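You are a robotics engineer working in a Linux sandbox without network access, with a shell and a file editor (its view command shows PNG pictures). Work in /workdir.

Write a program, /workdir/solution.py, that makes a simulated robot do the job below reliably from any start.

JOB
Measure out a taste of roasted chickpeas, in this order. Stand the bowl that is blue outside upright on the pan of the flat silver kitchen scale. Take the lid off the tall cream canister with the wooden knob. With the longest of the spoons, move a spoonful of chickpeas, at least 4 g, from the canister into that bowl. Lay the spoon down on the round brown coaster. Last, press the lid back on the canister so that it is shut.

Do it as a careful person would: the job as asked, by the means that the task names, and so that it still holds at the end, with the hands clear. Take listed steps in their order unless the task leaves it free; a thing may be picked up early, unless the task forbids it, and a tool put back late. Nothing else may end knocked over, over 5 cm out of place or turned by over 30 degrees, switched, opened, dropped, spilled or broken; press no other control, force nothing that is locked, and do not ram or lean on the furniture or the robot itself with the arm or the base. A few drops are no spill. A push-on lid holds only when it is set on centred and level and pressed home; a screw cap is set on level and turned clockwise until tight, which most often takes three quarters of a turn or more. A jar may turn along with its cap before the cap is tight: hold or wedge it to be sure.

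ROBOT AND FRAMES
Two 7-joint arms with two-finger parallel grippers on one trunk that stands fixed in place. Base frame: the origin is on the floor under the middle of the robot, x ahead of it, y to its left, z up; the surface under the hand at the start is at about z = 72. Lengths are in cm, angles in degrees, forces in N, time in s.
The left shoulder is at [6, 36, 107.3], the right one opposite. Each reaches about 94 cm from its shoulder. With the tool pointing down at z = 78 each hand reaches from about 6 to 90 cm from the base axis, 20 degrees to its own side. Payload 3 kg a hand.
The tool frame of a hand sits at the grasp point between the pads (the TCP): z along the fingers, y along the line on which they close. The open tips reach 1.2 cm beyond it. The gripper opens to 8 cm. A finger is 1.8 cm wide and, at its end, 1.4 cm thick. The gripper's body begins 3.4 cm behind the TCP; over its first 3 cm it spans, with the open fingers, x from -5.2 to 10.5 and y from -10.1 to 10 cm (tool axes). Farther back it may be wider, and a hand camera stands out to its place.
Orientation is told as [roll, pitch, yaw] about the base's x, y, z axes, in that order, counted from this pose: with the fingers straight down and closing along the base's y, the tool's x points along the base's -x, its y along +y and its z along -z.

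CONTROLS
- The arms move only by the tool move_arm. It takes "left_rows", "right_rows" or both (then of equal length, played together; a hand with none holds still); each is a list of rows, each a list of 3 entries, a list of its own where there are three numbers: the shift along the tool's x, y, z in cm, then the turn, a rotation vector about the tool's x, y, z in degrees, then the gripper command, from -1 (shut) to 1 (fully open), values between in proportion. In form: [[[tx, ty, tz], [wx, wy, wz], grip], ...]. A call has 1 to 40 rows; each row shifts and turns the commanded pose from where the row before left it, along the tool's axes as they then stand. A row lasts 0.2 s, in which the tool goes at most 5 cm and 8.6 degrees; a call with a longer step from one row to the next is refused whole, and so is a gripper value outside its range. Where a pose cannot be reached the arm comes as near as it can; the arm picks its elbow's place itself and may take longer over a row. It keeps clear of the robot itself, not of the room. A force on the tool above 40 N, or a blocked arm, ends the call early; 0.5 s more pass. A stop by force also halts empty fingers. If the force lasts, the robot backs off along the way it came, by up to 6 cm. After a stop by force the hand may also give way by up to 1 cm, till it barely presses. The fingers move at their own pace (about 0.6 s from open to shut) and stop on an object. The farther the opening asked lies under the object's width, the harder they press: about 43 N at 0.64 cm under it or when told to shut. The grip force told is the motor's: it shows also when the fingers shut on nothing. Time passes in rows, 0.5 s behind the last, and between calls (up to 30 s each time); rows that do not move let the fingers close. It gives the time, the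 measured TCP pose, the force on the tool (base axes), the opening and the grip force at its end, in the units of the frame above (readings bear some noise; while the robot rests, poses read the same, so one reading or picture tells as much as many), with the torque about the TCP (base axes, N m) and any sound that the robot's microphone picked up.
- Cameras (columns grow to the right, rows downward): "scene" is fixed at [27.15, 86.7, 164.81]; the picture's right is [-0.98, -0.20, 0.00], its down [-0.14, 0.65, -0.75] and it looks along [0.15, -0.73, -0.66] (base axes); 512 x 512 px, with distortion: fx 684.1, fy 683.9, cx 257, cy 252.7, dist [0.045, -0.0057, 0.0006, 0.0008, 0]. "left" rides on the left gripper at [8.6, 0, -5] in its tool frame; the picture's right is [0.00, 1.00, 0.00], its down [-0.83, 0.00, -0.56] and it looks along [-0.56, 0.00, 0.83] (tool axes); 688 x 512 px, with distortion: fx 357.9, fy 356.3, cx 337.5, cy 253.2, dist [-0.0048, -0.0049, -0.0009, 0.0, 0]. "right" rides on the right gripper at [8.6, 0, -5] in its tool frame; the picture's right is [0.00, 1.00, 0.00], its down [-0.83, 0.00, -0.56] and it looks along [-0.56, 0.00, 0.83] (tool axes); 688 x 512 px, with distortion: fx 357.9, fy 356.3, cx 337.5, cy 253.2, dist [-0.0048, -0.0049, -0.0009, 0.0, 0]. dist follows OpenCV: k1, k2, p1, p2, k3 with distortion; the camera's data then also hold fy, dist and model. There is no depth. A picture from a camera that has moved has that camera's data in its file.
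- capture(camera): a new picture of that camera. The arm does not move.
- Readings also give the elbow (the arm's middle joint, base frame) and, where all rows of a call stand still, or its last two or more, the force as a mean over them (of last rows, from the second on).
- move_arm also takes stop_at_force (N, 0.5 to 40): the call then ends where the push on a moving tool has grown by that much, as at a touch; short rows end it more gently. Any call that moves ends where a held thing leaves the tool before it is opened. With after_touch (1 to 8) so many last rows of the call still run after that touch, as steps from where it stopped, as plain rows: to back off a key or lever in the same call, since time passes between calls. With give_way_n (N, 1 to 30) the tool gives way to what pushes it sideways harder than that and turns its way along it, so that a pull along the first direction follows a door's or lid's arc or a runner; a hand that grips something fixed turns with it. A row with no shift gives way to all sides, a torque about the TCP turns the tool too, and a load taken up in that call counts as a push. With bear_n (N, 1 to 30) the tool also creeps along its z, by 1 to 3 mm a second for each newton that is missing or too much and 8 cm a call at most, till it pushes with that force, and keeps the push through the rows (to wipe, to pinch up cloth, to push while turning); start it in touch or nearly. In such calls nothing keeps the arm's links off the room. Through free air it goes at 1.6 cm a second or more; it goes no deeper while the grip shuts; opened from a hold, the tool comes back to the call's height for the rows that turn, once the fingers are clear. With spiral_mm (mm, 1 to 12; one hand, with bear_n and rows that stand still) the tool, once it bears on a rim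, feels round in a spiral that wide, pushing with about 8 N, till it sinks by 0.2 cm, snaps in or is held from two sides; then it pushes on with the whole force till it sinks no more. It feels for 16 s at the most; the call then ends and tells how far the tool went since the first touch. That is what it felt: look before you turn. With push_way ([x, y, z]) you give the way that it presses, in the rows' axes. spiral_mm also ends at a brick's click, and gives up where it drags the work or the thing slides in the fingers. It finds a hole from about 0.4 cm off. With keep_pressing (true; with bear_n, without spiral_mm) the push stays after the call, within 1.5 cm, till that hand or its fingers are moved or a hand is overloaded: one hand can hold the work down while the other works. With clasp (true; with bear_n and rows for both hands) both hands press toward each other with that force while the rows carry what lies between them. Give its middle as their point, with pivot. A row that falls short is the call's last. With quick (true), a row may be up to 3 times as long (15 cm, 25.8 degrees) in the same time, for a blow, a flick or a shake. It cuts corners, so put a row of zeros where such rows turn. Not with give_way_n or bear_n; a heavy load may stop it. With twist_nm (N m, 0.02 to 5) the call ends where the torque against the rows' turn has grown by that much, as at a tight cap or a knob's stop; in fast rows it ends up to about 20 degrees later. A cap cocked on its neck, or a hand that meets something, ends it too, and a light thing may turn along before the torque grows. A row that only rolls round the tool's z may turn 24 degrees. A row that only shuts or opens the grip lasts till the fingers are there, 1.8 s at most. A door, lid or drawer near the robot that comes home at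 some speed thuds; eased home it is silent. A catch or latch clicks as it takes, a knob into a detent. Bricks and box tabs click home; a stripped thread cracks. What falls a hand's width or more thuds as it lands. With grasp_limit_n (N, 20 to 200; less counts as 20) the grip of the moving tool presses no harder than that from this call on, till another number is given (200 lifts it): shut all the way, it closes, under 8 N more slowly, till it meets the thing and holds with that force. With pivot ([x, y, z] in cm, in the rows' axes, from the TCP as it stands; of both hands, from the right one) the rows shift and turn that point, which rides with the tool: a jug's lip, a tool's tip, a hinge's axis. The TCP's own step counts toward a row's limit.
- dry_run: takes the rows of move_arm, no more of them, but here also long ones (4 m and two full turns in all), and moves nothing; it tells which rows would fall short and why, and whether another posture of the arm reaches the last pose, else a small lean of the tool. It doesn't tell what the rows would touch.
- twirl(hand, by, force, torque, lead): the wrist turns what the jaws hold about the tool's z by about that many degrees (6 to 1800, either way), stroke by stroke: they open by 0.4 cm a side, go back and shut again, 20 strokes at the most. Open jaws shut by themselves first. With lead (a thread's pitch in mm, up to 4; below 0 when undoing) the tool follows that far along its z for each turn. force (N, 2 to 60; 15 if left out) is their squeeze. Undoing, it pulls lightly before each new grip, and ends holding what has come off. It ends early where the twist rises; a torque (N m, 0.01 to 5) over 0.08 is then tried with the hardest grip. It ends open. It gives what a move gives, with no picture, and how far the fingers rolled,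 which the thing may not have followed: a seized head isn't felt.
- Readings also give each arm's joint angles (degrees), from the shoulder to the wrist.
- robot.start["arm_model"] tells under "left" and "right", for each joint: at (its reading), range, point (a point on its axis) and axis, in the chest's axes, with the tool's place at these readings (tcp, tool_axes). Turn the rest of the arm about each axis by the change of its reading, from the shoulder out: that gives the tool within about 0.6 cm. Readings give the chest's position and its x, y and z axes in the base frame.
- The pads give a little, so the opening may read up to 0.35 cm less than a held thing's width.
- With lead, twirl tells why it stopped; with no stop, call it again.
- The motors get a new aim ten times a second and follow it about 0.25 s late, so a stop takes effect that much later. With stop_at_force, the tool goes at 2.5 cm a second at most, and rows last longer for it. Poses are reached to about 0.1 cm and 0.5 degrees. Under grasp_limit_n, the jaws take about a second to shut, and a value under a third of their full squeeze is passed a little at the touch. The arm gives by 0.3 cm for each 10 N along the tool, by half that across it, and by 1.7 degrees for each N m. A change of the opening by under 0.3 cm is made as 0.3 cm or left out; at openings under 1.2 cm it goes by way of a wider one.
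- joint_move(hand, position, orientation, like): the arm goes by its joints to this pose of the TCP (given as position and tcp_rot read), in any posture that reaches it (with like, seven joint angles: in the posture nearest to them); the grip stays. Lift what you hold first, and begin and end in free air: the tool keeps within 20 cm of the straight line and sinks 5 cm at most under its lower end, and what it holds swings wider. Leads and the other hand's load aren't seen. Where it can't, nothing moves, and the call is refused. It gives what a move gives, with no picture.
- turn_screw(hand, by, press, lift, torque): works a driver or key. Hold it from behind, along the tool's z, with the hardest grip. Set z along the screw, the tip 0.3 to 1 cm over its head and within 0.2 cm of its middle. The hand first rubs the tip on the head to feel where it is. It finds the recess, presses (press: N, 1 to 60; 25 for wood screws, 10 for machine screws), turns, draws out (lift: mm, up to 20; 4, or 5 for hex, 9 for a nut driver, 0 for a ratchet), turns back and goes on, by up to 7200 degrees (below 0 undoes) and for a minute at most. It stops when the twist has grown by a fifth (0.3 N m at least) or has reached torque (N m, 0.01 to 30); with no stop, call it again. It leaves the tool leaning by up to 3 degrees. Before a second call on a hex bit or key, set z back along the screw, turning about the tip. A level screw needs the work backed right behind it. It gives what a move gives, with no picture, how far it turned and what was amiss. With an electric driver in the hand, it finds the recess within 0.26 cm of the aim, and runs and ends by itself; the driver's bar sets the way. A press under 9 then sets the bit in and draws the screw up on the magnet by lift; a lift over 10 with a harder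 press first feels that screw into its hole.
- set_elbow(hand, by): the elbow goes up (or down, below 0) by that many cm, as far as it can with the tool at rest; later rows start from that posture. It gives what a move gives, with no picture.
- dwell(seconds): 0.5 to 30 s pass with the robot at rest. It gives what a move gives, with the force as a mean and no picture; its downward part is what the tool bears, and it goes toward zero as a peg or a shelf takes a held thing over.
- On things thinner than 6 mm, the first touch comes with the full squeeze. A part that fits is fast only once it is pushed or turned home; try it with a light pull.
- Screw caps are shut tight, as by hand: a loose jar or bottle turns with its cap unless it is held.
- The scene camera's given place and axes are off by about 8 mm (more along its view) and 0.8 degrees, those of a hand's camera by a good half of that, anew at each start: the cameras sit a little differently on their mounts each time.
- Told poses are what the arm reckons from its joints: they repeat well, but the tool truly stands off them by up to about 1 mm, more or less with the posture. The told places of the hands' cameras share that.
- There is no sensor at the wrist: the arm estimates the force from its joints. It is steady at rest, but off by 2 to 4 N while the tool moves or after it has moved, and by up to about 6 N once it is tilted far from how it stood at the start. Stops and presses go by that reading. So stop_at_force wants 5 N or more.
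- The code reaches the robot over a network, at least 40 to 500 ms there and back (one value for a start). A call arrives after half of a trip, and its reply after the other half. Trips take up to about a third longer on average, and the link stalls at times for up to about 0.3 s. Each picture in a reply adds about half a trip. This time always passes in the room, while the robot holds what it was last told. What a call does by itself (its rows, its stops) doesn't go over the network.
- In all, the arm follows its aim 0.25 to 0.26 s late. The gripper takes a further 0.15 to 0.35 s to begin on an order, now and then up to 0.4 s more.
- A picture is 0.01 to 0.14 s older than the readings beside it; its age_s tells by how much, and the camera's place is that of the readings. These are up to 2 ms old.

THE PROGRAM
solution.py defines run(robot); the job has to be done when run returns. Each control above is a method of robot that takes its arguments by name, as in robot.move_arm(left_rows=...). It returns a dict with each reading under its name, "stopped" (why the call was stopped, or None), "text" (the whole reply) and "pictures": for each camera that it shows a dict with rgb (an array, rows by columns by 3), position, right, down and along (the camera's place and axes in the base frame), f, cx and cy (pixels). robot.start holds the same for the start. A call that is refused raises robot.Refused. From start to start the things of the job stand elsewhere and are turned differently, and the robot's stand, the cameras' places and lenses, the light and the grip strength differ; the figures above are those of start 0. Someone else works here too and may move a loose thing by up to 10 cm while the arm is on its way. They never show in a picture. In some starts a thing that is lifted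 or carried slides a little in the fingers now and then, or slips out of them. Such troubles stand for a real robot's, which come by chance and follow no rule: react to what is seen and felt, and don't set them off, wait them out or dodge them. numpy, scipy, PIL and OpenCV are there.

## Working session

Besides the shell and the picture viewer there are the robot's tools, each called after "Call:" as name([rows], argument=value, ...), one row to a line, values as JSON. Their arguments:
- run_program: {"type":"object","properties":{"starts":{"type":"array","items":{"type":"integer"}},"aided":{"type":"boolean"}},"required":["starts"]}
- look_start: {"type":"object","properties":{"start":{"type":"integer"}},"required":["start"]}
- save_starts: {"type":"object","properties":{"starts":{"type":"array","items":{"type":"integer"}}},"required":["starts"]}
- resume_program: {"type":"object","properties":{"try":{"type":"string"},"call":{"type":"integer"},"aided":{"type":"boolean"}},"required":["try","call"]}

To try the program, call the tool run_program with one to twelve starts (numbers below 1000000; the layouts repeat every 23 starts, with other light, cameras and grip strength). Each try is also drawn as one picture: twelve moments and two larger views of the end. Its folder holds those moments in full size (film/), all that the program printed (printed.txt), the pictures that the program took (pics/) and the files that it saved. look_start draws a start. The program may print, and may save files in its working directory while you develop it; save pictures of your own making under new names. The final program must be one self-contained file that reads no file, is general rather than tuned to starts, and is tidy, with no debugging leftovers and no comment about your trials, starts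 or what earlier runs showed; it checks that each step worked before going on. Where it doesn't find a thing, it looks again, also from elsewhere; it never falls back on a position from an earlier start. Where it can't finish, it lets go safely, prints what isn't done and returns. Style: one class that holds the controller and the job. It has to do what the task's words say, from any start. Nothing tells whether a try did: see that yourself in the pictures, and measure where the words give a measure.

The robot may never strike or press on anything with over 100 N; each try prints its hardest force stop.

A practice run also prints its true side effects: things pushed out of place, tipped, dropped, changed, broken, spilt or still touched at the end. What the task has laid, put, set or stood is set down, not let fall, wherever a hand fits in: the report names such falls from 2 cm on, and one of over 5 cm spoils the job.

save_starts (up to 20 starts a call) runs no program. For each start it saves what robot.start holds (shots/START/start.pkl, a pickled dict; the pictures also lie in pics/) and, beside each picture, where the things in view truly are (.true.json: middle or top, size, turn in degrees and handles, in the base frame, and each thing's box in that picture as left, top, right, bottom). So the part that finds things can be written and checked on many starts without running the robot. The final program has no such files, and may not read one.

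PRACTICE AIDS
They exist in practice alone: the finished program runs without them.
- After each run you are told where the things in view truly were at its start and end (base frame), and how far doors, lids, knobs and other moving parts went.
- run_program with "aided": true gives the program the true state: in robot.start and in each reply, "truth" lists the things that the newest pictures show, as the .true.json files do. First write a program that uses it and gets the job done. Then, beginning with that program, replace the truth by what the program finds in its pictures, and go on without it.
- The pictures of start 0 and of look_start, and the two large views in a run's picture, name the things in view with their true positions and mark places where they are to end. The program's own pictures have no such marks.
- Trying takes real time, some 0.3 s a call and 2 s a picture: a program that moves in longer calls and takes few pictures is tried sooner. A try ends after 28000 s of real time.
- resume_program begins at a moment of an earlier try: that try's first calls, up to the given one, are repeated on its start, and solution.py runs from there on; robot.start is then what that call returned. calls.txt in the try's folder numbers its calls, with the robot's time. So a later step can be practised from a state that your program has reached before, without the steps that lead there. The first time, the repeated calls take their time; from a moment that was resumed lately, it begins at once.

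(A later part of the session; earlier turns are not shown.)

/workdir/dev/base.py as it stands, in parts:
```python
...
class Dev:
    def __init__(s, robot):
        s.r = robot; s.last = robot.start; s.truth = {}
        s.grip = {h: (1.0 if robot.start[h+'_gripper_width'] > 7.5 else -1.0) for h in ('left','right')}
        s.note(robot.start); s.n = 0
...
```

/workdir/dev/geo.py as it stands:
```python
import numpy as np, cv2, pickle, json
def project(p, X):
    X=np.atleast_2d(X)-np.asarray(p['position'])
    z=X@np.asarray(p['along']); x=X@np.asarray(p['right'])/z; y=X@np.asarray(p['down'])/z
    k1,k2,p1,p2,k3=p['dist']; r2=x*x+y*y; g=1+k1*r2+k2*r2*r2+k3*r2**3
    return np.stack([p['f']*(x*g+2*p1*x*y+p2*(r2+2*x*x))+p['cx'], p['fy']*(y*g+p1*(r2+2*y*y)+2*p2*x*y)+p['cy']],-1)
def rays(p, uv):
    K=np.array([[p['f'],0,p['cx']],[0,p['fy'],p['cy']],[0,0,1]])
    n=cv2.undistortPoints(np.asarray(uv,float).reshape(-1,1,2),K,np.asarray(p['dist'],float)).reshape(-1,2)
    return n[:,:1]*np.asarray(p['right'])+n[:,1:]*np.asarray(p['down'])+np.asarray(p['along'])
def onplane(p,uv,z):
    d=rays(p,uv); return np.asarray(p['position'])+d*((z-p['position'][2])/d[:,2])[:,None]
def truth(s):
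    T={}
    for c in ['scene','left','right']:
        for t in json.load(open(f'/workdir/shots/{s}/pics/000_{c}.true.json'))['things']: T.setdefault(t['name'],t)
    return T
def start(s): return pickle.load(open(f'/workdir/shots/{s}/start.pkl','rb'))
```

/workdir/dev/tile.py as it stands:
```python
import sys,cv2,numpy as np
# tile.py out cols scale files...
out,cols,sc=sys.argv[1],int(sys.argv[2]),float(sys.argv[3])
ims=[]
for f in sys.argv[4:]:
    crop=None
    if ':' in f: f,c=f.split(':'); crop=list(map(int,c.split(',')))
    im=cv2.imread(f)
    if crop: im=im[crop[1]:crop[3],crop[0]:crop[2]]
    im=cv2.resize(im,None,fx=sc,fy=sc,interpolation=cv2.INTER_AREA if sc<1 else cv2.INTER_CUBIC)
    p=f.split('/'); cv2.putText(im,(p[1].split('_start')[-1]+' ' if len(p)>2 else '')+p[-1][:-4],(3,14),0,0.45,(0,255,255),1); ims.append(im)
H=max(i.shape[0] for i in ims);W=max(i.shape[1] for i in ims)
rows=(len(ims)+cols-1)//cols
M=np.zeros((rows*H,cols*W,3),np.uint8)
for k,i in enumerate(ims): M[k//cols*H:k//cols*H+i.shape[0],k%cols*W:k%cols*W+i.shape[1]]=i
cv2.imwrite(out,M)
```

```bash
cd /workdir; python3 dev/tile.py dev/t.png 3 0.75 runs/007_start3/v1r.png runs/007_start3/v1l.png runs/007_start3/v2l.png runs/007_start5/v1r.png runs/007_start5/v2r.png runs/007_start2/v1l.png runs/007_start2/k12.png runs/007_start2/k4.png runs/007_start2/kup.png
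```

```text
(no output)
```

View /workdir/dev/t.png

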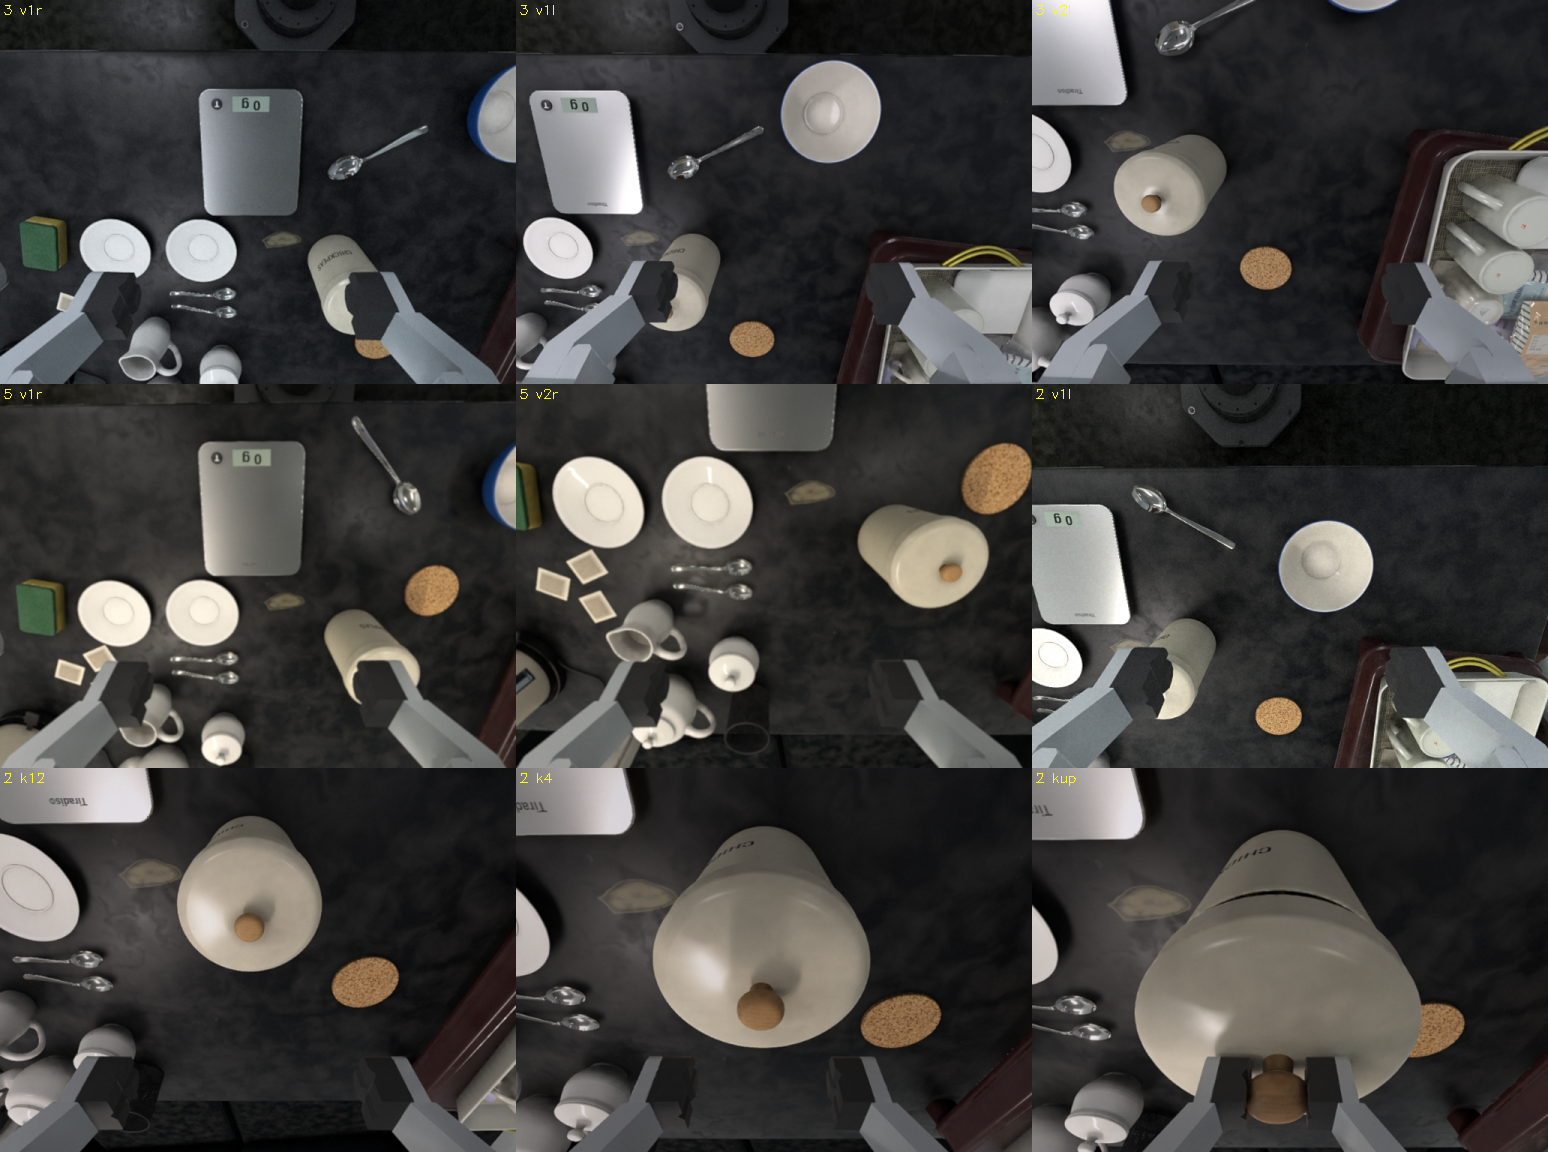

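```bash
mkdir -p /workdir/src; cd /workdir; cat > src/a_head.py <<'E'
"""Spoon a taste of chickpeas from a lidded canister into a bowl on a kitchen scale.

Things are found with the hand cameras by matching their outlines. Grasps, places
and headings are chosen for reach and clearance. Poses are 4 x 4 matrices in the
base frame; lengths are in cm and angles in degrees.
"""
import itertools

import cv2
import numpy as np
from scipy import ndimage, optimize
from scipy.spatial.transform import Rotation

TABLE = 72.0
HANDS = ("left", "right")


def shift(x=0.0, y=0.0, z=0.0):
    pose = np.eye(4)
    pose[:3, 3] = x, y, z
    return pose


def turn(x=0.0, y=0.0, z=0.0):
    """Rotation by a rotation vector."""
    pose = np.eye(4)
    pose[:3, :3] = cv2.Rodrigues(np.radians([x, y, z], dtype=float))[0]
    return pose


def nudge(delta):
    return shift(*delta[:3]) @ turn(*delta[3:])


def inv(pose):
    return np.linalg.inv(pose)


def place(pose, points):
    return np.asarray(points) @ pose[:3, :3].T + pose[:3, 3]


def rotvec(pose):
    return Rotation.from_matrix(pose[:3, :3]).as_rotvec(degrees=True)


def heading(pose):
    return np.degrees(np.arctan2(pose[1, 0], pose[0, 0]))


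def wrap(angle):
    return (angle + 180.0) % 360.0 - 180.0


def apart(a, b):
    """Level distance between two poses."""
    return float(np.linalg.norm(a[:2, 3] - b[:2, 3]))


def lathe(*profile, count=96):
    """Points of a round body from its (radius, height) profile."""
    a = np.linspace(0, 2 * np.pi, count, endpoint=False)
    return np.vstack([np.c_[r * np.cos(a), r * np.sin(a), np.full(count, z)] for r, z in profile])


def block(xs, ys, zs, step=99.0):
    """Grid of points that fills a box, corners included."""
    axes = [np.linspace(lo, hi, int(np.ceil((hi - lo) / step)) + 1) for lo, hi in (xs, ys, zs)]
    return np.array(list(itertools.product(*axes)))


def spoon_bowl():
    shell = lathe((1.0, 1.4), (0.93, 0.95), (0.75, 0.5), (0.45, 0.15), count=48)
    x = shell[:, 0]
    return np.c_[6.43 + 3.02 * x, 1.93 * shell[:, 1] * (1 - 0.12 * x), shell[:, 2]]


def spoon_handle(first, last):
    return np.array([(x, side * half, z + up) for x, half, z in HANDLE[first:last + 1]
                     for side in (-1, 1) for up in (-0.08, 0.08)])


def scale_plate():
    corner = lathe((2.0, 1.6), (2.0, 1.8), count=32)
    return np.vstack([corner + (x, y, 0) for x in (-9.0, 9.0) for y in (-6.5, 6.5)])


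# The spoon's handle from its end on: place along the spoon, half width, height.
HANDLE = np.array([(-9.45, 0.15, 0.25), (-9.3, 0.38, 0.23), (-8.9, 0.55, 0.17), (-7.2, 0.57, 0.15),
                   (-5.6, 0.52, 0.42), (-1.6, 0.37, 1.07), (0.4, 0.28, 1.45), (2.1, 0.26, 1.68),
                   (3.5, 0.36, 1.48)])
SPOON_TIP = shift(9.45, 0, 1.4)
CANISTER_HEIGHT, LID_SEAT, KNOB_HEIGHT = 13.5, 12.1, 4.0
BOWL_HEIGHT, COASTER_HEIGHT = 6.8, 0.6
PAN, DISPLAY, BUTTON = shift(1.8, 0, 1.8), shift(-8.6, 0, 1.8), shift(-8.6, -5.5, 1.8)

# Weights on log red, green and blue: what is stronger inside an outline than outside.
BRIGHT, WHITE, ORANGE, BLUE = (1 / 3, 1 / 3, 1 / 3), (1, 0, 0), (1, 0, -1), (-1, 0, 1)
MIRROR = (0.33, 0.34, 0.33)

# Convex parts of each thing, from the middle of its foot: points, contrast, the height
# at which a coarse search looks for it (or None), and whether other parts can hide it.
SHAPES = {
    "bowl": [(lathe((7.25, 6.75)), WHITE, 6.75, False),
             (lathe((7.45, 6.7), (7.3, 5.6), (6.85, 4.2), (6.05, 2.8), (4.9, 1.5), (3.3, 0.5), (3.2, 0)),
              BLUE, 6.7, False)],
    "scale": [(scale_plate(), BRIGHT, 1.8, False)],
    "coaster": [(lathe((5.0, 0.1), (5.0, 0.6)), ORANGE, 0.5, False)],
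    "canister": [(lathe((5.3, 0.3), (5.3, 13.5), (5.0, 0)), BRIGHT, None, False),
                 (lathe((5.1, 13.5)), ORANGE, 13.5, False)],
    "lid": [(lathe((5.6, 0), (5.6, 1.3), (5.4, 1.7), (4.8, 2.0), (3.0, 2.4)), BRIGHT, 1.3, False),
            (lathe((0.8, 3.45), (1.03, 3.7), (1.03, 4.0), (0.8, 4.27), (0.4, 4.4)), ORANGE, 3.85, False)],
    "spoon": [(spoon_bowl(), MIRROR, 1.4, True), (spoon_handle(0, 4), MIRROR, 0.25, True),
              (spoon_handle(3, 6), MIRROR, 0.9, True), (spoon_handle(5, 8), MIRROR, None, True)],
}
FINGER = np.vstack([block((-1.2, 1.2), (-0.3, 1.8), (-1, 1.6)), block((-1.5, 1.5), (0.3, 3.3), (-4.5, -2))])
SEARCH_TURNS = {"scale": range(0, 180, 3), "spoon": range(0, 360, 3)}
AREA = (15.0, 110.0, -60.0, 60.0)
E
cat > src/c_vision.py <<'E'
    # ------------------------------------------------------------------ seeing

    def make_view(self, hand, picture, reading):
        """A picture with its camera data and the outlines that hide things in it."""
        told = np.eye(4)
        told[:3] = np.column_stack([picture[key] for key in ("right", "down", "along", "position")])
        told[:3, :3] = Rotation.from_matrix(told[:3, :3]).as_matrix()
        rgb = np.asarray(picture["rgb"], np.float32)
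        view = {"hand": hand, "told": told, "camera": told @ self.mount_error[hand],
                "tool": self.tool_pose(reading, hand), "picture": picture,
                "log": np.log(cv2.GaussianBlur(rgb, (0, 0), 0.7) + 20), "hidden": np.zeros(rgb.shape[:2], np.uint8)}
        half = reading[hand + "_gripper_width"] / 2
        for side in (-1, 1):
            self.hide(view, view["hidden"], place(view["tool"], (FINGER + (0, half, 0)) * (1, side, 1)))
        return view

    @staticmethod
    def project(view, points, camera=None):
        local = place(inv(view["camera"] if camera is None else camera), points)
        lens = view["picture"]
        depth = np.maximum(local[..., 2], 0.5)
        x, y = local[..., 0] / depth, local[..., 1] / depth
        k1, k2, p1, p2, k3 = lens["dist"]
        r2 = np.minimum(x * x + y * y, 2.0)
        gain = 1 + r2 * (k1 + r2 * (k2 + r2 * k3))
        return np.stack([lens["cx"] + lens["f"] * (x * gain + 2 * p1 * x * y + p2 * (r2 + 2 * x * x)),
                         lens["cy"] + lens["fy"] * (y * gain + 2 * p2 * x * y + p1 * (r2 + 2 * y * y))], -1)

    def hide(self, view, mask, points):
        hull = cv2.convexHull(np.round(self.project(view, points)).astype(np.int32))
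        cv2.fillConvexPoly(mask, hull, 1)
        cv2.polylines(mask, [hull], True, 1, 7)

    @staticmethod
    def sample(image, pixels, outside=0.0):
        pixels = pixels.astype(np.float32)
        return cv2.remap(image, pixels[..., 0], pixels[..., 1], cv2.INTER_LINEAR,
                         borderMode=cv2.BORDER_CONSTANT, borderValue=(outside,) * 4)

    @staticmethod
    def trace(flat, points, spacing):
        """Evenly spaced points on the hull of a flattened body, with outward normals."""
        corners = cv2.convexHull(flat.astype(np.float32), returnPoints=False)[:, 0]
        corners = np.append(corners, corners[0])
        sides = np.diff(flat[corners], axis=0)
        lengths = np.linalg.norm(sides, axis=1) + 1e-9
        ends = np.cumsum(lengths)
        count = int(np.clip(ends[-1] / spacing, 24, 160))
        at = (np.arange(count) + 0.5) * ends[-1] / count
        side = np.searchsorted(ends, at)
        back = ((ends[side] - at) / lengths[side])[:, None]
        traced = points[corners[side]] * back + points[corners[side + 1]] * (1 - back)
        return traced, sides[side, ::-1] * (1, -1) / lengths[side, None], flat[corners].astype(np.float32)

    def outline(self, flatten, name, spacing):
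        """For each part of a thing, the points and normals of its visible outline."""
        parts = SHAPES[name]
        traced = [self.trace(flatten(part[0]), part[0], spacing) for part in parts]
        result = []
        for index, (points, normals, _) in enumerate(traced):
            keep = np.ones(len(points), bool)
            if parts[index][3]:
                probes = flatten(points) + 0.3 * spacing * normals
                for other in traced[:index] + traced[index + 1:]:
                    keep &= [cv2.pointPolygonTest(other[2], tuple(map(float, p)), False) < 0 for p in probes]
            result.append((points[keep], normals[keep]))
        return result

    def edges(self, view, name, pose, reach, hidden):
        """Search up to `reach` cm across a thing's outline for edges in the picture."""
        px_per_cm = view["picture"]["f"] / np.linalg.norm(pose[:3, 3] - view["camera"][:3, 3])
        span = int(np.clip(reach * px_per_cm, 3, 45))
        steps = np.arange(-span - 1, span + 2)
        found = []
        outline = self.outline(lambda points: self.project(view, place(pose, points)), name, 4.0)
        for index, (points, normals) in enumerate(outline):
            contrast = SHAPES[name][index][1]
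            pixels = self.project(view, place(pose, points))
            seen = np.zeros(0, bool)
            if len(points):
                seen = self.sample(hidden, pixels[:, None] + normals[:, None] * [[-3], [3]], 1).max(1) == 0
            if not seen.any():
                continue
            points, normals, pixels = points[seen], normals[seen], pixels[seen]
            line = pixels[:, None] + steps[:, None] * normals[:, None]
            aside = normals[:, None, ::-1] * (1, -1)
            profile = sum(self.sample(view["log"], line + k * aside, np.nan) for k in (-1.5, 0, 1.5)) @ contrast / 3
            drop = np.nan_to_num(profile[:, :-2] - profile[:, 2:])
            if contrast is MIRROR:
                drop = np.maximum(drop, -0.6 * drop)
            peak = (drop[:, 1:-1] >= drop[:, :-2]) & (drop[:, 1:-1] > drop[:, 2:])
            merit = peak * drop[:, 1:-1] * np.exp(-0.7 * (steps[2:-2] / span) ** 2)
            rows, best = np.arange(len(points)), merit.argmax(1) + 1
            a, b, c = drop[rows, best - 1], drop[rows, best], drop[rows, best + 1]
            offset = steps[best + 1] + np.clip(0.5 * (c - a) / np.maximum(2 * b - a - c, 1e-6), -1, 1)
            found.append(np.c_[points, normals, pixels + offset[:, None] * normals,
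                               merit.max(1) > 0.07, np.full(len(points), index)])
        return np.vstack(found) if found else np.zeros((0, 9))

    def misfit(self, view, pose, edges, camera=None):
        pixels = self.project(view, place(pose, edges[:, :3]), camera)
        return ((pixels - edges[:, 5:7]) * edges[:, 3:5]).sum(1)

    def fit(self, view, name, pose, reach=0.8, freedom=None, behind=()):
        """Refine a pose on the picture's edges.

        `freedom` is how far each of the six coordinates is expected to be off, and `behind`
        lists (name, pose) of things in front. Gives the pose, the share of the outline that
        lies on edges, and those edges.
        """
        if freedom is None:
            freedom = {"scale": (2, 2, 0, 0, 0, 10), "spoon": (2, 2, 0, 15, 0, 10)}.get(name, (2, 2, 0, 0, 0, 0))
        basis = np.diag(freedom)[:, np.array(freedom) > 0]
        hidden = view["hidden"].copy()
        for other, other_pose in behind:
            for part in SHAPES[other]:
                self.hide(view, hidden, place(other_pose, part[0]))
        px_per_cm = view["picture"]["f"] / np.linalg.norm(pose[:3, 3] - view["camera"][:3, 3])
        start, x = pose, np.zeros(basis.shape[1])
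        for span in (reach, reach / 2, reach / 4, 0.12):
            edges = self.edges(view, name, pose, span, hidden)
            strong = edges[edges[:, 7] > 0]
            if len(strong) < 20:
                return start, 0.0, strong
            width = max(0.6, 0.2 * span * px_per_cm)
            for _ in range(4):
                error = self.misfit(view, pose, strong)
                slope = np.column_stack([self.misfit(view, start @ nudge(basis @ (x + step)), strong) - error
                                         for step in 1e-3 * np.eye(len(x))]) / 1e-3
                weighted = slope.T / (1 + (error / width) ** 2)
                x = x - np.linalg.solve(weighted @ slope + 4 * np.eye(len(x)), weighted @ error + 4 * x)
                pose = start @ nudge(basis @ x)
        agree = (edges[:, 7] > 0) & (np.abs(self.misfit(view, pose, edges)) < max(1.2, 0.08 * px_per_cm))
        shares = [agree[edges[:, 8] == index].mean() for index in np.unique(edges[:, 8])]
        return pose, float(min(agree.mean(), np.mean(shares))), edges[agree]

    @staticmethod
    def floor_grid(cell, z):
        x, y = np.meshgrid(np.arange(AREA[0], AREA[1], cell), np.arange(AREA[2], AREA[3], cell), indexing="ij")
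        return np.dstack([x, y, np.full_like(x, z)])

    def edge_maps(self, view, contrast, z, cell):
        """How well the picture, laid on a level plane, shows an edge in each of 16 directions."""
        pixels = self.project(view, self.floor_grid(cell, z))
        flat = self.sample(cv2.GaussianBlur(view["log"] @ np.float32(contrast), (0, 0), 0.7), pixels)
        seen = cv2.erode(1 - self.sample(view["hidden"], pixels, 1), np.ones((5, 5), np.uint8))
        dx, dy = (-cv2.Sobel(flat, cv2.CV_32F, axis, 1 - axis) / 4 for axis in (0, 1))
        size = np.hypot(dx, dy) + 1e-6
        strength = seen * size ** 2 / (size ** 2 + 0.15 ** 2)
        maps = []
        for angle in np.arange(16) * np.pi / 8:
            along = (np.float32(np.cos(angle)) * dx + np.float32(np.sin(angle)) * dy) / size
            along = np.maximum(along, -0.85 * along if contrast is MIRROR else 0)
            maps.append(cv2.dilate(strength * along ** 4, np.ones((3, 3), np.uint8)))
        return maps

    def candidates(self, view, name, foot):
        """Likely poses of a thing that stands at height `foot`, from a search of the whole picture."""
        cell, pad = 0.25, 60
        layers = []
        for part, (points, normals) in zip(SHAPES[name], self.outline(lambda p: p[:, :2], name, 0.6)):
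            if part[2] is not None:
                maps = [np.pad(m, pad) for m in self.edge_maps(view, part[1], foot + part[2], cell)]
                every = 1 + len(points) // 48
                layers.append((maps, points[::every], np.degrees(np.arctan2(*normals[::every, ::-1].T))))
        rows, cols = np.array(layers[0][0][0].shape) - 2 * pad
        best, best_yaw = np.zeros((2, rows, cols), np.float32)
        for yaw in SEARCH_TURNS.get(name, [0]):
            score = np.ones((rows, cols), np.float32)
            for maps, points, angles in layers:
                total = np.zeros_like(score)
                offsets = np.round(place(turn(z=yaw), points)[:, :2] / cell).astype(int) + pad
                for (i, j), way in zip(offsets, np.round((angles + yaw) / 22.5).astype(int) % 16):
                    total += maps[way][i:i + rows, j:j + cols]
                score *= total / len(points)
            best_yaw[score > best] = yaw
            best = np.maximum(best, score)
        best = cv2.GaussianBlur(best, (0, 0), 0.7) ** (1 / len(layers))
        poses = []
        while len(poses) < 3 and best.max() > 0.25:
            i, j = np.unravel_index(best.argmax(), best.shape)
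            poses.append(shift(AREA[0] + i * cell, AREA[2] + j * cell, foot) @ turn(z=best_yaw[i, j]))
            best[max(i - 12, 0):i + 13, max(j - 12, 0):j + 13] = 0
        return poses

    def tone(self, view, pose, radius):
        """Median log colour on a disc, or NaN if it is out of the picture."""
        pixels = self.project(view, place(pose, lathe((0.4 * radius, 0), (0.7 * radius, 0), (radius, 0), count=16)))
        return np.median(self.sample(view["log"], pixels[None], np.nan)[0], axis=0)
E
cat > dev/vt.py <<'E'
import sys,time,pickle,json,glob
src=open('/workdir/src/a_head.py').read()+'''
class V:
    mount_error={h:np.eye(4) for h in HANDS}
    @staticmethod
    def tool_pose(reading, hand):
        pose = shift(*reading[hand + "_position"])
        pose[:3, :3] = Rotation.from_euler("xyz", reading[hand + "_tcp_rot"], degrees=True).as_matrix()
        return pose @ turn(y=180)
'''+open('/workdir/src/c_vision.py').read()
exec(src)
from geo import truth,start
NAMES={'bowl':'rinsing bowl','scale':'kitchen scale pan','coaster':'coaster','canister':'chickpea canister','lid':'lid','spoon':'spoon'}
def tpose(T,name):
    t=T[NAMES[name]]
    if name=='scale': return shift(t['top'][0]-1.8,t['top'][1],72)
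    return shift(t['centre'][0],t['centre'][1],t['centre'][2]-t['size'][2]/2)@turn(z=t['yaw'] if name=='spoon' else 0)
def load(v,f):
    d=pickle.load(open(f,'rb')); p=d['pic']
    h=min(HANDS,key=lambda h:np.linalg.norm(np.array(d['read'][h+'_position'])-p['position']))
    return v.make_view(h,p,d['read']),{t['name']:t for t in (d['truth'] or [])}
def draw(v,view,items,k=1):
    im=cv2.resize(view['picture']['rgb'][...,::-1],None,fx=k,fy=k,interpolation=cv2.INTER_CUBIC)
    for c in cv2.findContours(view['hidden'],cv2.RETR_LIST,cv2.CHAIN_APPROX_SIMPLE)[0]: cv2.polylines(im,[c*k],True,(255,0,255),1)
    for name,pose in items:
        for pts,_ in v.outline(lambda p:v.project(view,place(pose,p)),name,4.0):
            for u in v.project(view,place(pose,pts)): cv2.circle(im,tuple(np.round((u+0.5)*k-0.5).astype(int)),0 if k<3 else 1,(0,255,0),-1)
    return im
E
cat > dev/t1.py <<'E'
from vt import *
v=V()
for s in [1,2,3,5]:
  T=truth(s)
  for n in ['v1l','v1r','v2l','v2r']:
    view,_=load(v,f'../runs/007_start{s}/{n}.pkl'); o=[]; t0=time.time()
    for name in ['bowl','scale','coaster','lid','spoon']:
        tp=tpose(T,name); c=[v.fit(view,name,p) for p in v.candidates(view,name,tp[2,3])]
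        o.append(name+':'+' '.join(f'{q:.2f}/{len(e)}'+(f'({p[0,3]-tp[0,3]:.1f},{p[1,3]-tp[1,3]:.1f})' if apart(p,tp)<2 else 'X') for p,q,e in c))
    print(s,n,f'{time.time()-t0:.1f}s',' | '.join(o))
E
cd dev; python3 t1.py
```

```text
1 v1l 1.1s bowl:0.33/73(-0.6,-0.7) | scale:0.76/71(-0.4,-1.0) 0.47/72X 0.20/32X | coaster:0.49/23(0.0,-0.7) | lid:0.00/19X 0.00/17X | spoon:0.81/81(-0.2,-0.8) 0.35/29X 0.34/38X
1 v1r 1.1s bowl:0.72/116(-0.0,-0.7) | scale:0.98/141(-0.2,-0.2) 0.37/56X 0.52/79X | coaster:0.00/12X 0.00/11X | lid:0.59/40(-0.3,-0.4) | spoon:0.92/93(-0.0,-0.5) 0.46/47X 0.53/53X
1 v2l 1.1s bowl:0.17/35X | scale:0.43/60X 0.17/27X 0.49/58X | coaster:0.60/35(-0.2,-0.3) | lid:0.48/62(-0.4,-1.2) 0.00/14X 0.00/17X | spoon:0.43/40X 0.50/55X 0.54/52X
1 v2r 1.0s bowl: | scale:0.99/83(-0.2,-0.1) 0.50/57X 0.22/34X | coaster:0.93/55(-0.2,-0.7) | lid:0.76/97(-0.1,-0.3) 0.13/16X 0.00/18X | spoon:0.41/40X 0.36/32X 0.52/51X
2 v1l 1.1s bowl:0.43/82(-0.9,-0.4) | scale:0.99/103(-0.7,-0.3) 0.27/39X 0.37/54X | coaster:0.61/27(-0.6,-0.1) | lid:0.00/19X 0.00/18X | spoon:0.83/86(-0.7,-0.3) 0.43/33X 0.42/35X
2 v1r 1.0s bowl:0.54/67(0.4,-0.4) | scale:1.00/137(0.3,-0.4) 0.57/82X 0.47/62X | coaster:0.00/11X 0.00/9X | lid:0.57/37(0.9,-0.3) | spoon:0.73/70(0.4,-0.4) 0.40/41X 0.32/34X
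2 v2l 1.0s bowl:0.66/122(-0.4,-0.2) 0.13/20X | scale:0.53/58X 0.51/51X 0.53/59X | coaster:0.63/33(-0.7,-0.1) 0.00/15X | lid:0.66/83(-0.7,-0.1) 0.10/11X 0.00/19X | spoon:0.55/57X 0.50/53X 0.56/52X
2 v2r 1.1s bowl: | scale:0.99/107(0.3,-0.3) 0.62/75X 0.39/62X | coaster:0.83/24(0.4,0.0) | lid:0.60/73(0.5,-0.1) | spoon:0.29/30X 0.53/50X 0.25/27X
3 v1l 1.1s bowl:0.97/208(0.2,0.0) | scale:0.48/70(0.1,1.6) 0.40/61X 0.28/39X | coaster:1.00/44(-1.2,0.1) | lid:0.00/19X | spoon:0.90/90(-0.3,0.6) 0.57/57X 0.74/70X
3 v1r 1.1s bowl:0.95/90(-0.3,-0.7) | scale:0.81/117(-0.4,-0.3) 0.56/85X 0.48/67X | coaster:0.00/16X 0.00/8X | lid: | spoon:0.95/95(-0.5,-0.5) 0.36/34X 0.42/35X
3 v2l 1.1s bowl:0.13/28X | scale:0.53/54X 0.18/27X 0.36/41X | coaster:1.00/51(-0.7,0.2) | lid:0.39/48(-0.4,0.9) 0.00/17X 0.00/17X | spoon:0.51/47X 0.54/52X 0.59/58X
3 v2r 1.0s bowl: | scale:0.96/80(-0.3,-0.3) 0.46/52X 0.43/42X | coaster:0.00/19(-1.3,-0.9) | lid:0.73/90(-0.4,-0.6) 0.00/19X | spoon:0.36/40X 0.49/48X 0.18/21X
5 v1l 1.0s bowl:0.36/79(0.1,-0.3) | scale:0.95/131(0.2,-0.4) 0.49/69X 0.39/56X | coaster:0.59/32(0.4,-0.4) | lid:0.69/37(0.8,-0.3) 0.12/13X 0.00/19X | spoon:0.86/92(0.2,-0.2) 0.71/64X 0.65/64X
5 v1r 0.9s bowl:0.00/7(0.1,-1.5) | scale:0.94/143(0.2,-0.1) 0.47/69X 0.46/73X | coaster:0.62/34(-0.4,-0.3) 0.00/17X 0.00/8X | lid:0.00/18X 0.00/15X | spoon:0.72/73(0.1,-0.3) 0.43/41X 0.38/39X
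5 v2l 1.0s bowl:0.22/40X | scale:0.20/31X 0.48/56X 0.37/57X | coaster:0.60/43(0.1,0.0) | lid:0.68/84(0.4,-0.4) 0.00/18X 0.12/17X | spoon:0.57/56X 0.38/35X 0.65/67X
5 v2r 0.9s bowl: | scale:0.98/60(0.3,-0.2) 0.23/35X 0.23/34X | coaster:0.71/47(-0.0,-0.5) | lid:0.70/90(0.1,-0.4) 0.00/19X | spoon:0.53/52X 0.36/32X 0.36/41X
```

```bash
cd /workdir; ls; ls src dev runs; cat src/a_head.py
```

```text
dev
pics
runs
shots
solution.py
src
start0
dev:
base.py
bowlprof.py
e1.py
e2.py
e3.py
e4.py
e5.py
geo.py
m0.png
m1.png
m2.png
m3.png
mont.py
side.py
summ.py
t.png
t1.py
t2.png
tile.py
vt.py
z.png
z.py
z2.png

runs:
003_start0
004_start0
005_start0
006_start0
007_start1
007_start2
007_start3
007_start5

src:
a_head.py
c_vision.py
"""Spoon a taste of chickpeas from a lidded canister into a bowl on a kitchen scale.

Things are found with the hand cameras by matching their outlines. Grasps, places
and headings are chosen for reach and clearance. Poses are 4 x 4 matrices in the
base frame; lengths are in cm and angles in degrees.
"""
import itertools

import cv2
import numpy as np
from scipy import ndimage, optimize
from scipy.spatial.transform import Rotation

TABLE = 72.0
HANDS = ("left", "right")


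def shift(x=0.0, y=0.0, z=0.0):
    pose = np.eye(4)
    pose[:3, 3] = x, y, z
    return pose


def turn(x=0.0, y=0.0, z=0.0):
    """Rotation by a rotation vector."""
    pose = np.eye(4)
    pose[:3, :3] = cv2.Rodrigues(np.radians([x, y, z], dtype=float))[0]
    return pose


def nudge(delta):
    return shift(*delta[:3]) @ turn(*delta[3:])


def inv(pose):
    return np.linalg.inv(pose)


def place(pose, points):
    return np.asarray(points) @ pose[:3, :3].T + pose[:3, 3]


def rotvec(pose):
    return Rotation.from_matrix(pose[:3, :3]).as_rotvec(degrees=True)


def heading(pose):
    return np.degrees(np.arctan2(pose[1, 0], pose[0, 0]))


def wrap(angle):
    return (angle + 180.0) % 360.0 - 180.0


def apart(a, b):
    """Level distance between two poses."""
    return float(np.linalg.norm(a[:2, 3] - b[:2, 3]))


def lathe(*profile, count=96):
    """Points of a round body from its (radius, height) profile."""
    a = np.linspace(0, 2 * np.pi, count, endpoint=False)
    return np.vstack([np.c_[r * np.cos(a), r * np.sin(a), np.full(count, z)] for r, z in profile])


def block(xs, ys, zs, step=99.0):
    """Grid of points that fills a box, corners included."""
    axes = [np.linspace(lo, hi, int(np.ceil((hi - lo) / step)) + 1) for lo, hi in (xs, ys, zs)]
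    return np.array(list(itertools.product(*axes)))


def spoon_bowl():
    shell = lathe((1.0, 1.4), (0.93, 0.95), (0.75, 0.5), (0.45, 0.15), count=48)
    x = shell[:, 0]
    return np.c_[6.43 + 3.02 * x, 1.93 * shell[:, 1] * (1 - 0.12 * x), shell[:, 2]]


def spoon_handle(first, last):
    return np.array([(x, side * half, z + up) for x, half, z in HANDLE[first:last + 1]
                     for side in (-1, 1) for up in (-0.08, 0.08)])


def scale_plate():
    corner = lathe((2.0, 1.6), (2.0, 1.8), count=32)
    return np.vstack([corner + (x, y, 0) for x in (-9.0, 9.0) for y in (-6.5, 6.5)])


# The spoon's handle from its end on: place along the spoon, half width, height.
HANDLE = np.array([(-9.45, 0.15, 0.25), (-9.3, 0.38, 0.23), (-8.9, 0.55, 0.17), (-7.2, 0.57, 0.15),
                   (-5.6, 0.52, 0.42), (-1.6, 0.37, 1.07), (0.4, 0.28, 1.45), (2.1, 0.26, 1.68),
                   (3.5, 0.36, 1.48)])
SPOON_TIP = shift(9.45, 0, 1.4)
CANISTER_HEIGHT, LID_SEAT, KNOB_HEIGHT = 13.5, 12.1, 4.0
BOWL_HEIGHT, COASTER_HEIGHT = 6.8, 0.6
PAN, DISPLAY, BUTTON = shift(1.8, 0, 1.8), shift(-8.6, 0, 1.8), shift(-8.6, -5.5, 1.8)

# Weights on log red, green and blue: what is stronger inside an outline than outside.
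BRIGHT, WHITE, ORANGE, BLUE = (1 / 3, 1 / 3, 1 / 3), (1, 0, 0), (1, 0, -1), (-1, 0, 1)
MIRROR = (0.33, 0.34, 0.33)

# Convex parts of each thing, from the middle of its foot: points, contrast, the height
# at which a coarse search looks for it (or None), and whether other parts can hide it.
SHAPES = {
    "bowl": [(lathe((7.25, 6.75)), WHITE, 6.75, False),
             (lathe((7.45, 6.7), (7.3, 5.6), (6.85, 4.2), (6.05, 2.8), (4.9, 1.5), (3.3, 0.5), (3.2, 0)),
              BLUE, 6.7, False)],
    "scale": [(scale_plate(), BRIGHT, 1.8, False)],
    "coaster": [(lathe((5.0, 0.1), (5.0, 0.6)), ORANGE, 0.5, False)],
    "canister": [(lathe((5.3, 0.3), (5.3, 13.5), (5.0, 0)), BRIGHT, None, False),
                 (lathe((5.1, 13.5)), ORANGE, 13.5, False)],
    "lid": [(lathe((5.6, 0), (5.6, 1.3), (5.4, 1.7), (4.8, 2.0), (3.0, 2.4)), BRIGHT, 1.3, False),
            (lathe((0.8, 3.45), (1.03, 3.7), (1.03, 4.0), (0.8, 4.27), (0.4, 4.4)), ORANGE, 3.85, False)],
    "spoon": [(spoon_bowl(), MIRROR, 1.4, True), (spoon_handle(0, 4), MIRROR, 0.25, True),
              (spoon_handle(3, 6), MIRROR, 0.9, True), (spoon_handle(5, 8), MIRROR, None, True)],
}
FINGER = np.vstack([block((-1.2, 1.2), (-0.3, 1.8), (-1, 1.6)), block((-1.5, 1.5), (0.3, 3.3), (-4.5, -2))])
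SEARCH_TURNS = {"scale": range(0, 180, 3), "spoon": range(0, 360, 3)}
AREA = (15.0, 110.0, -60.0, 60.0)
```

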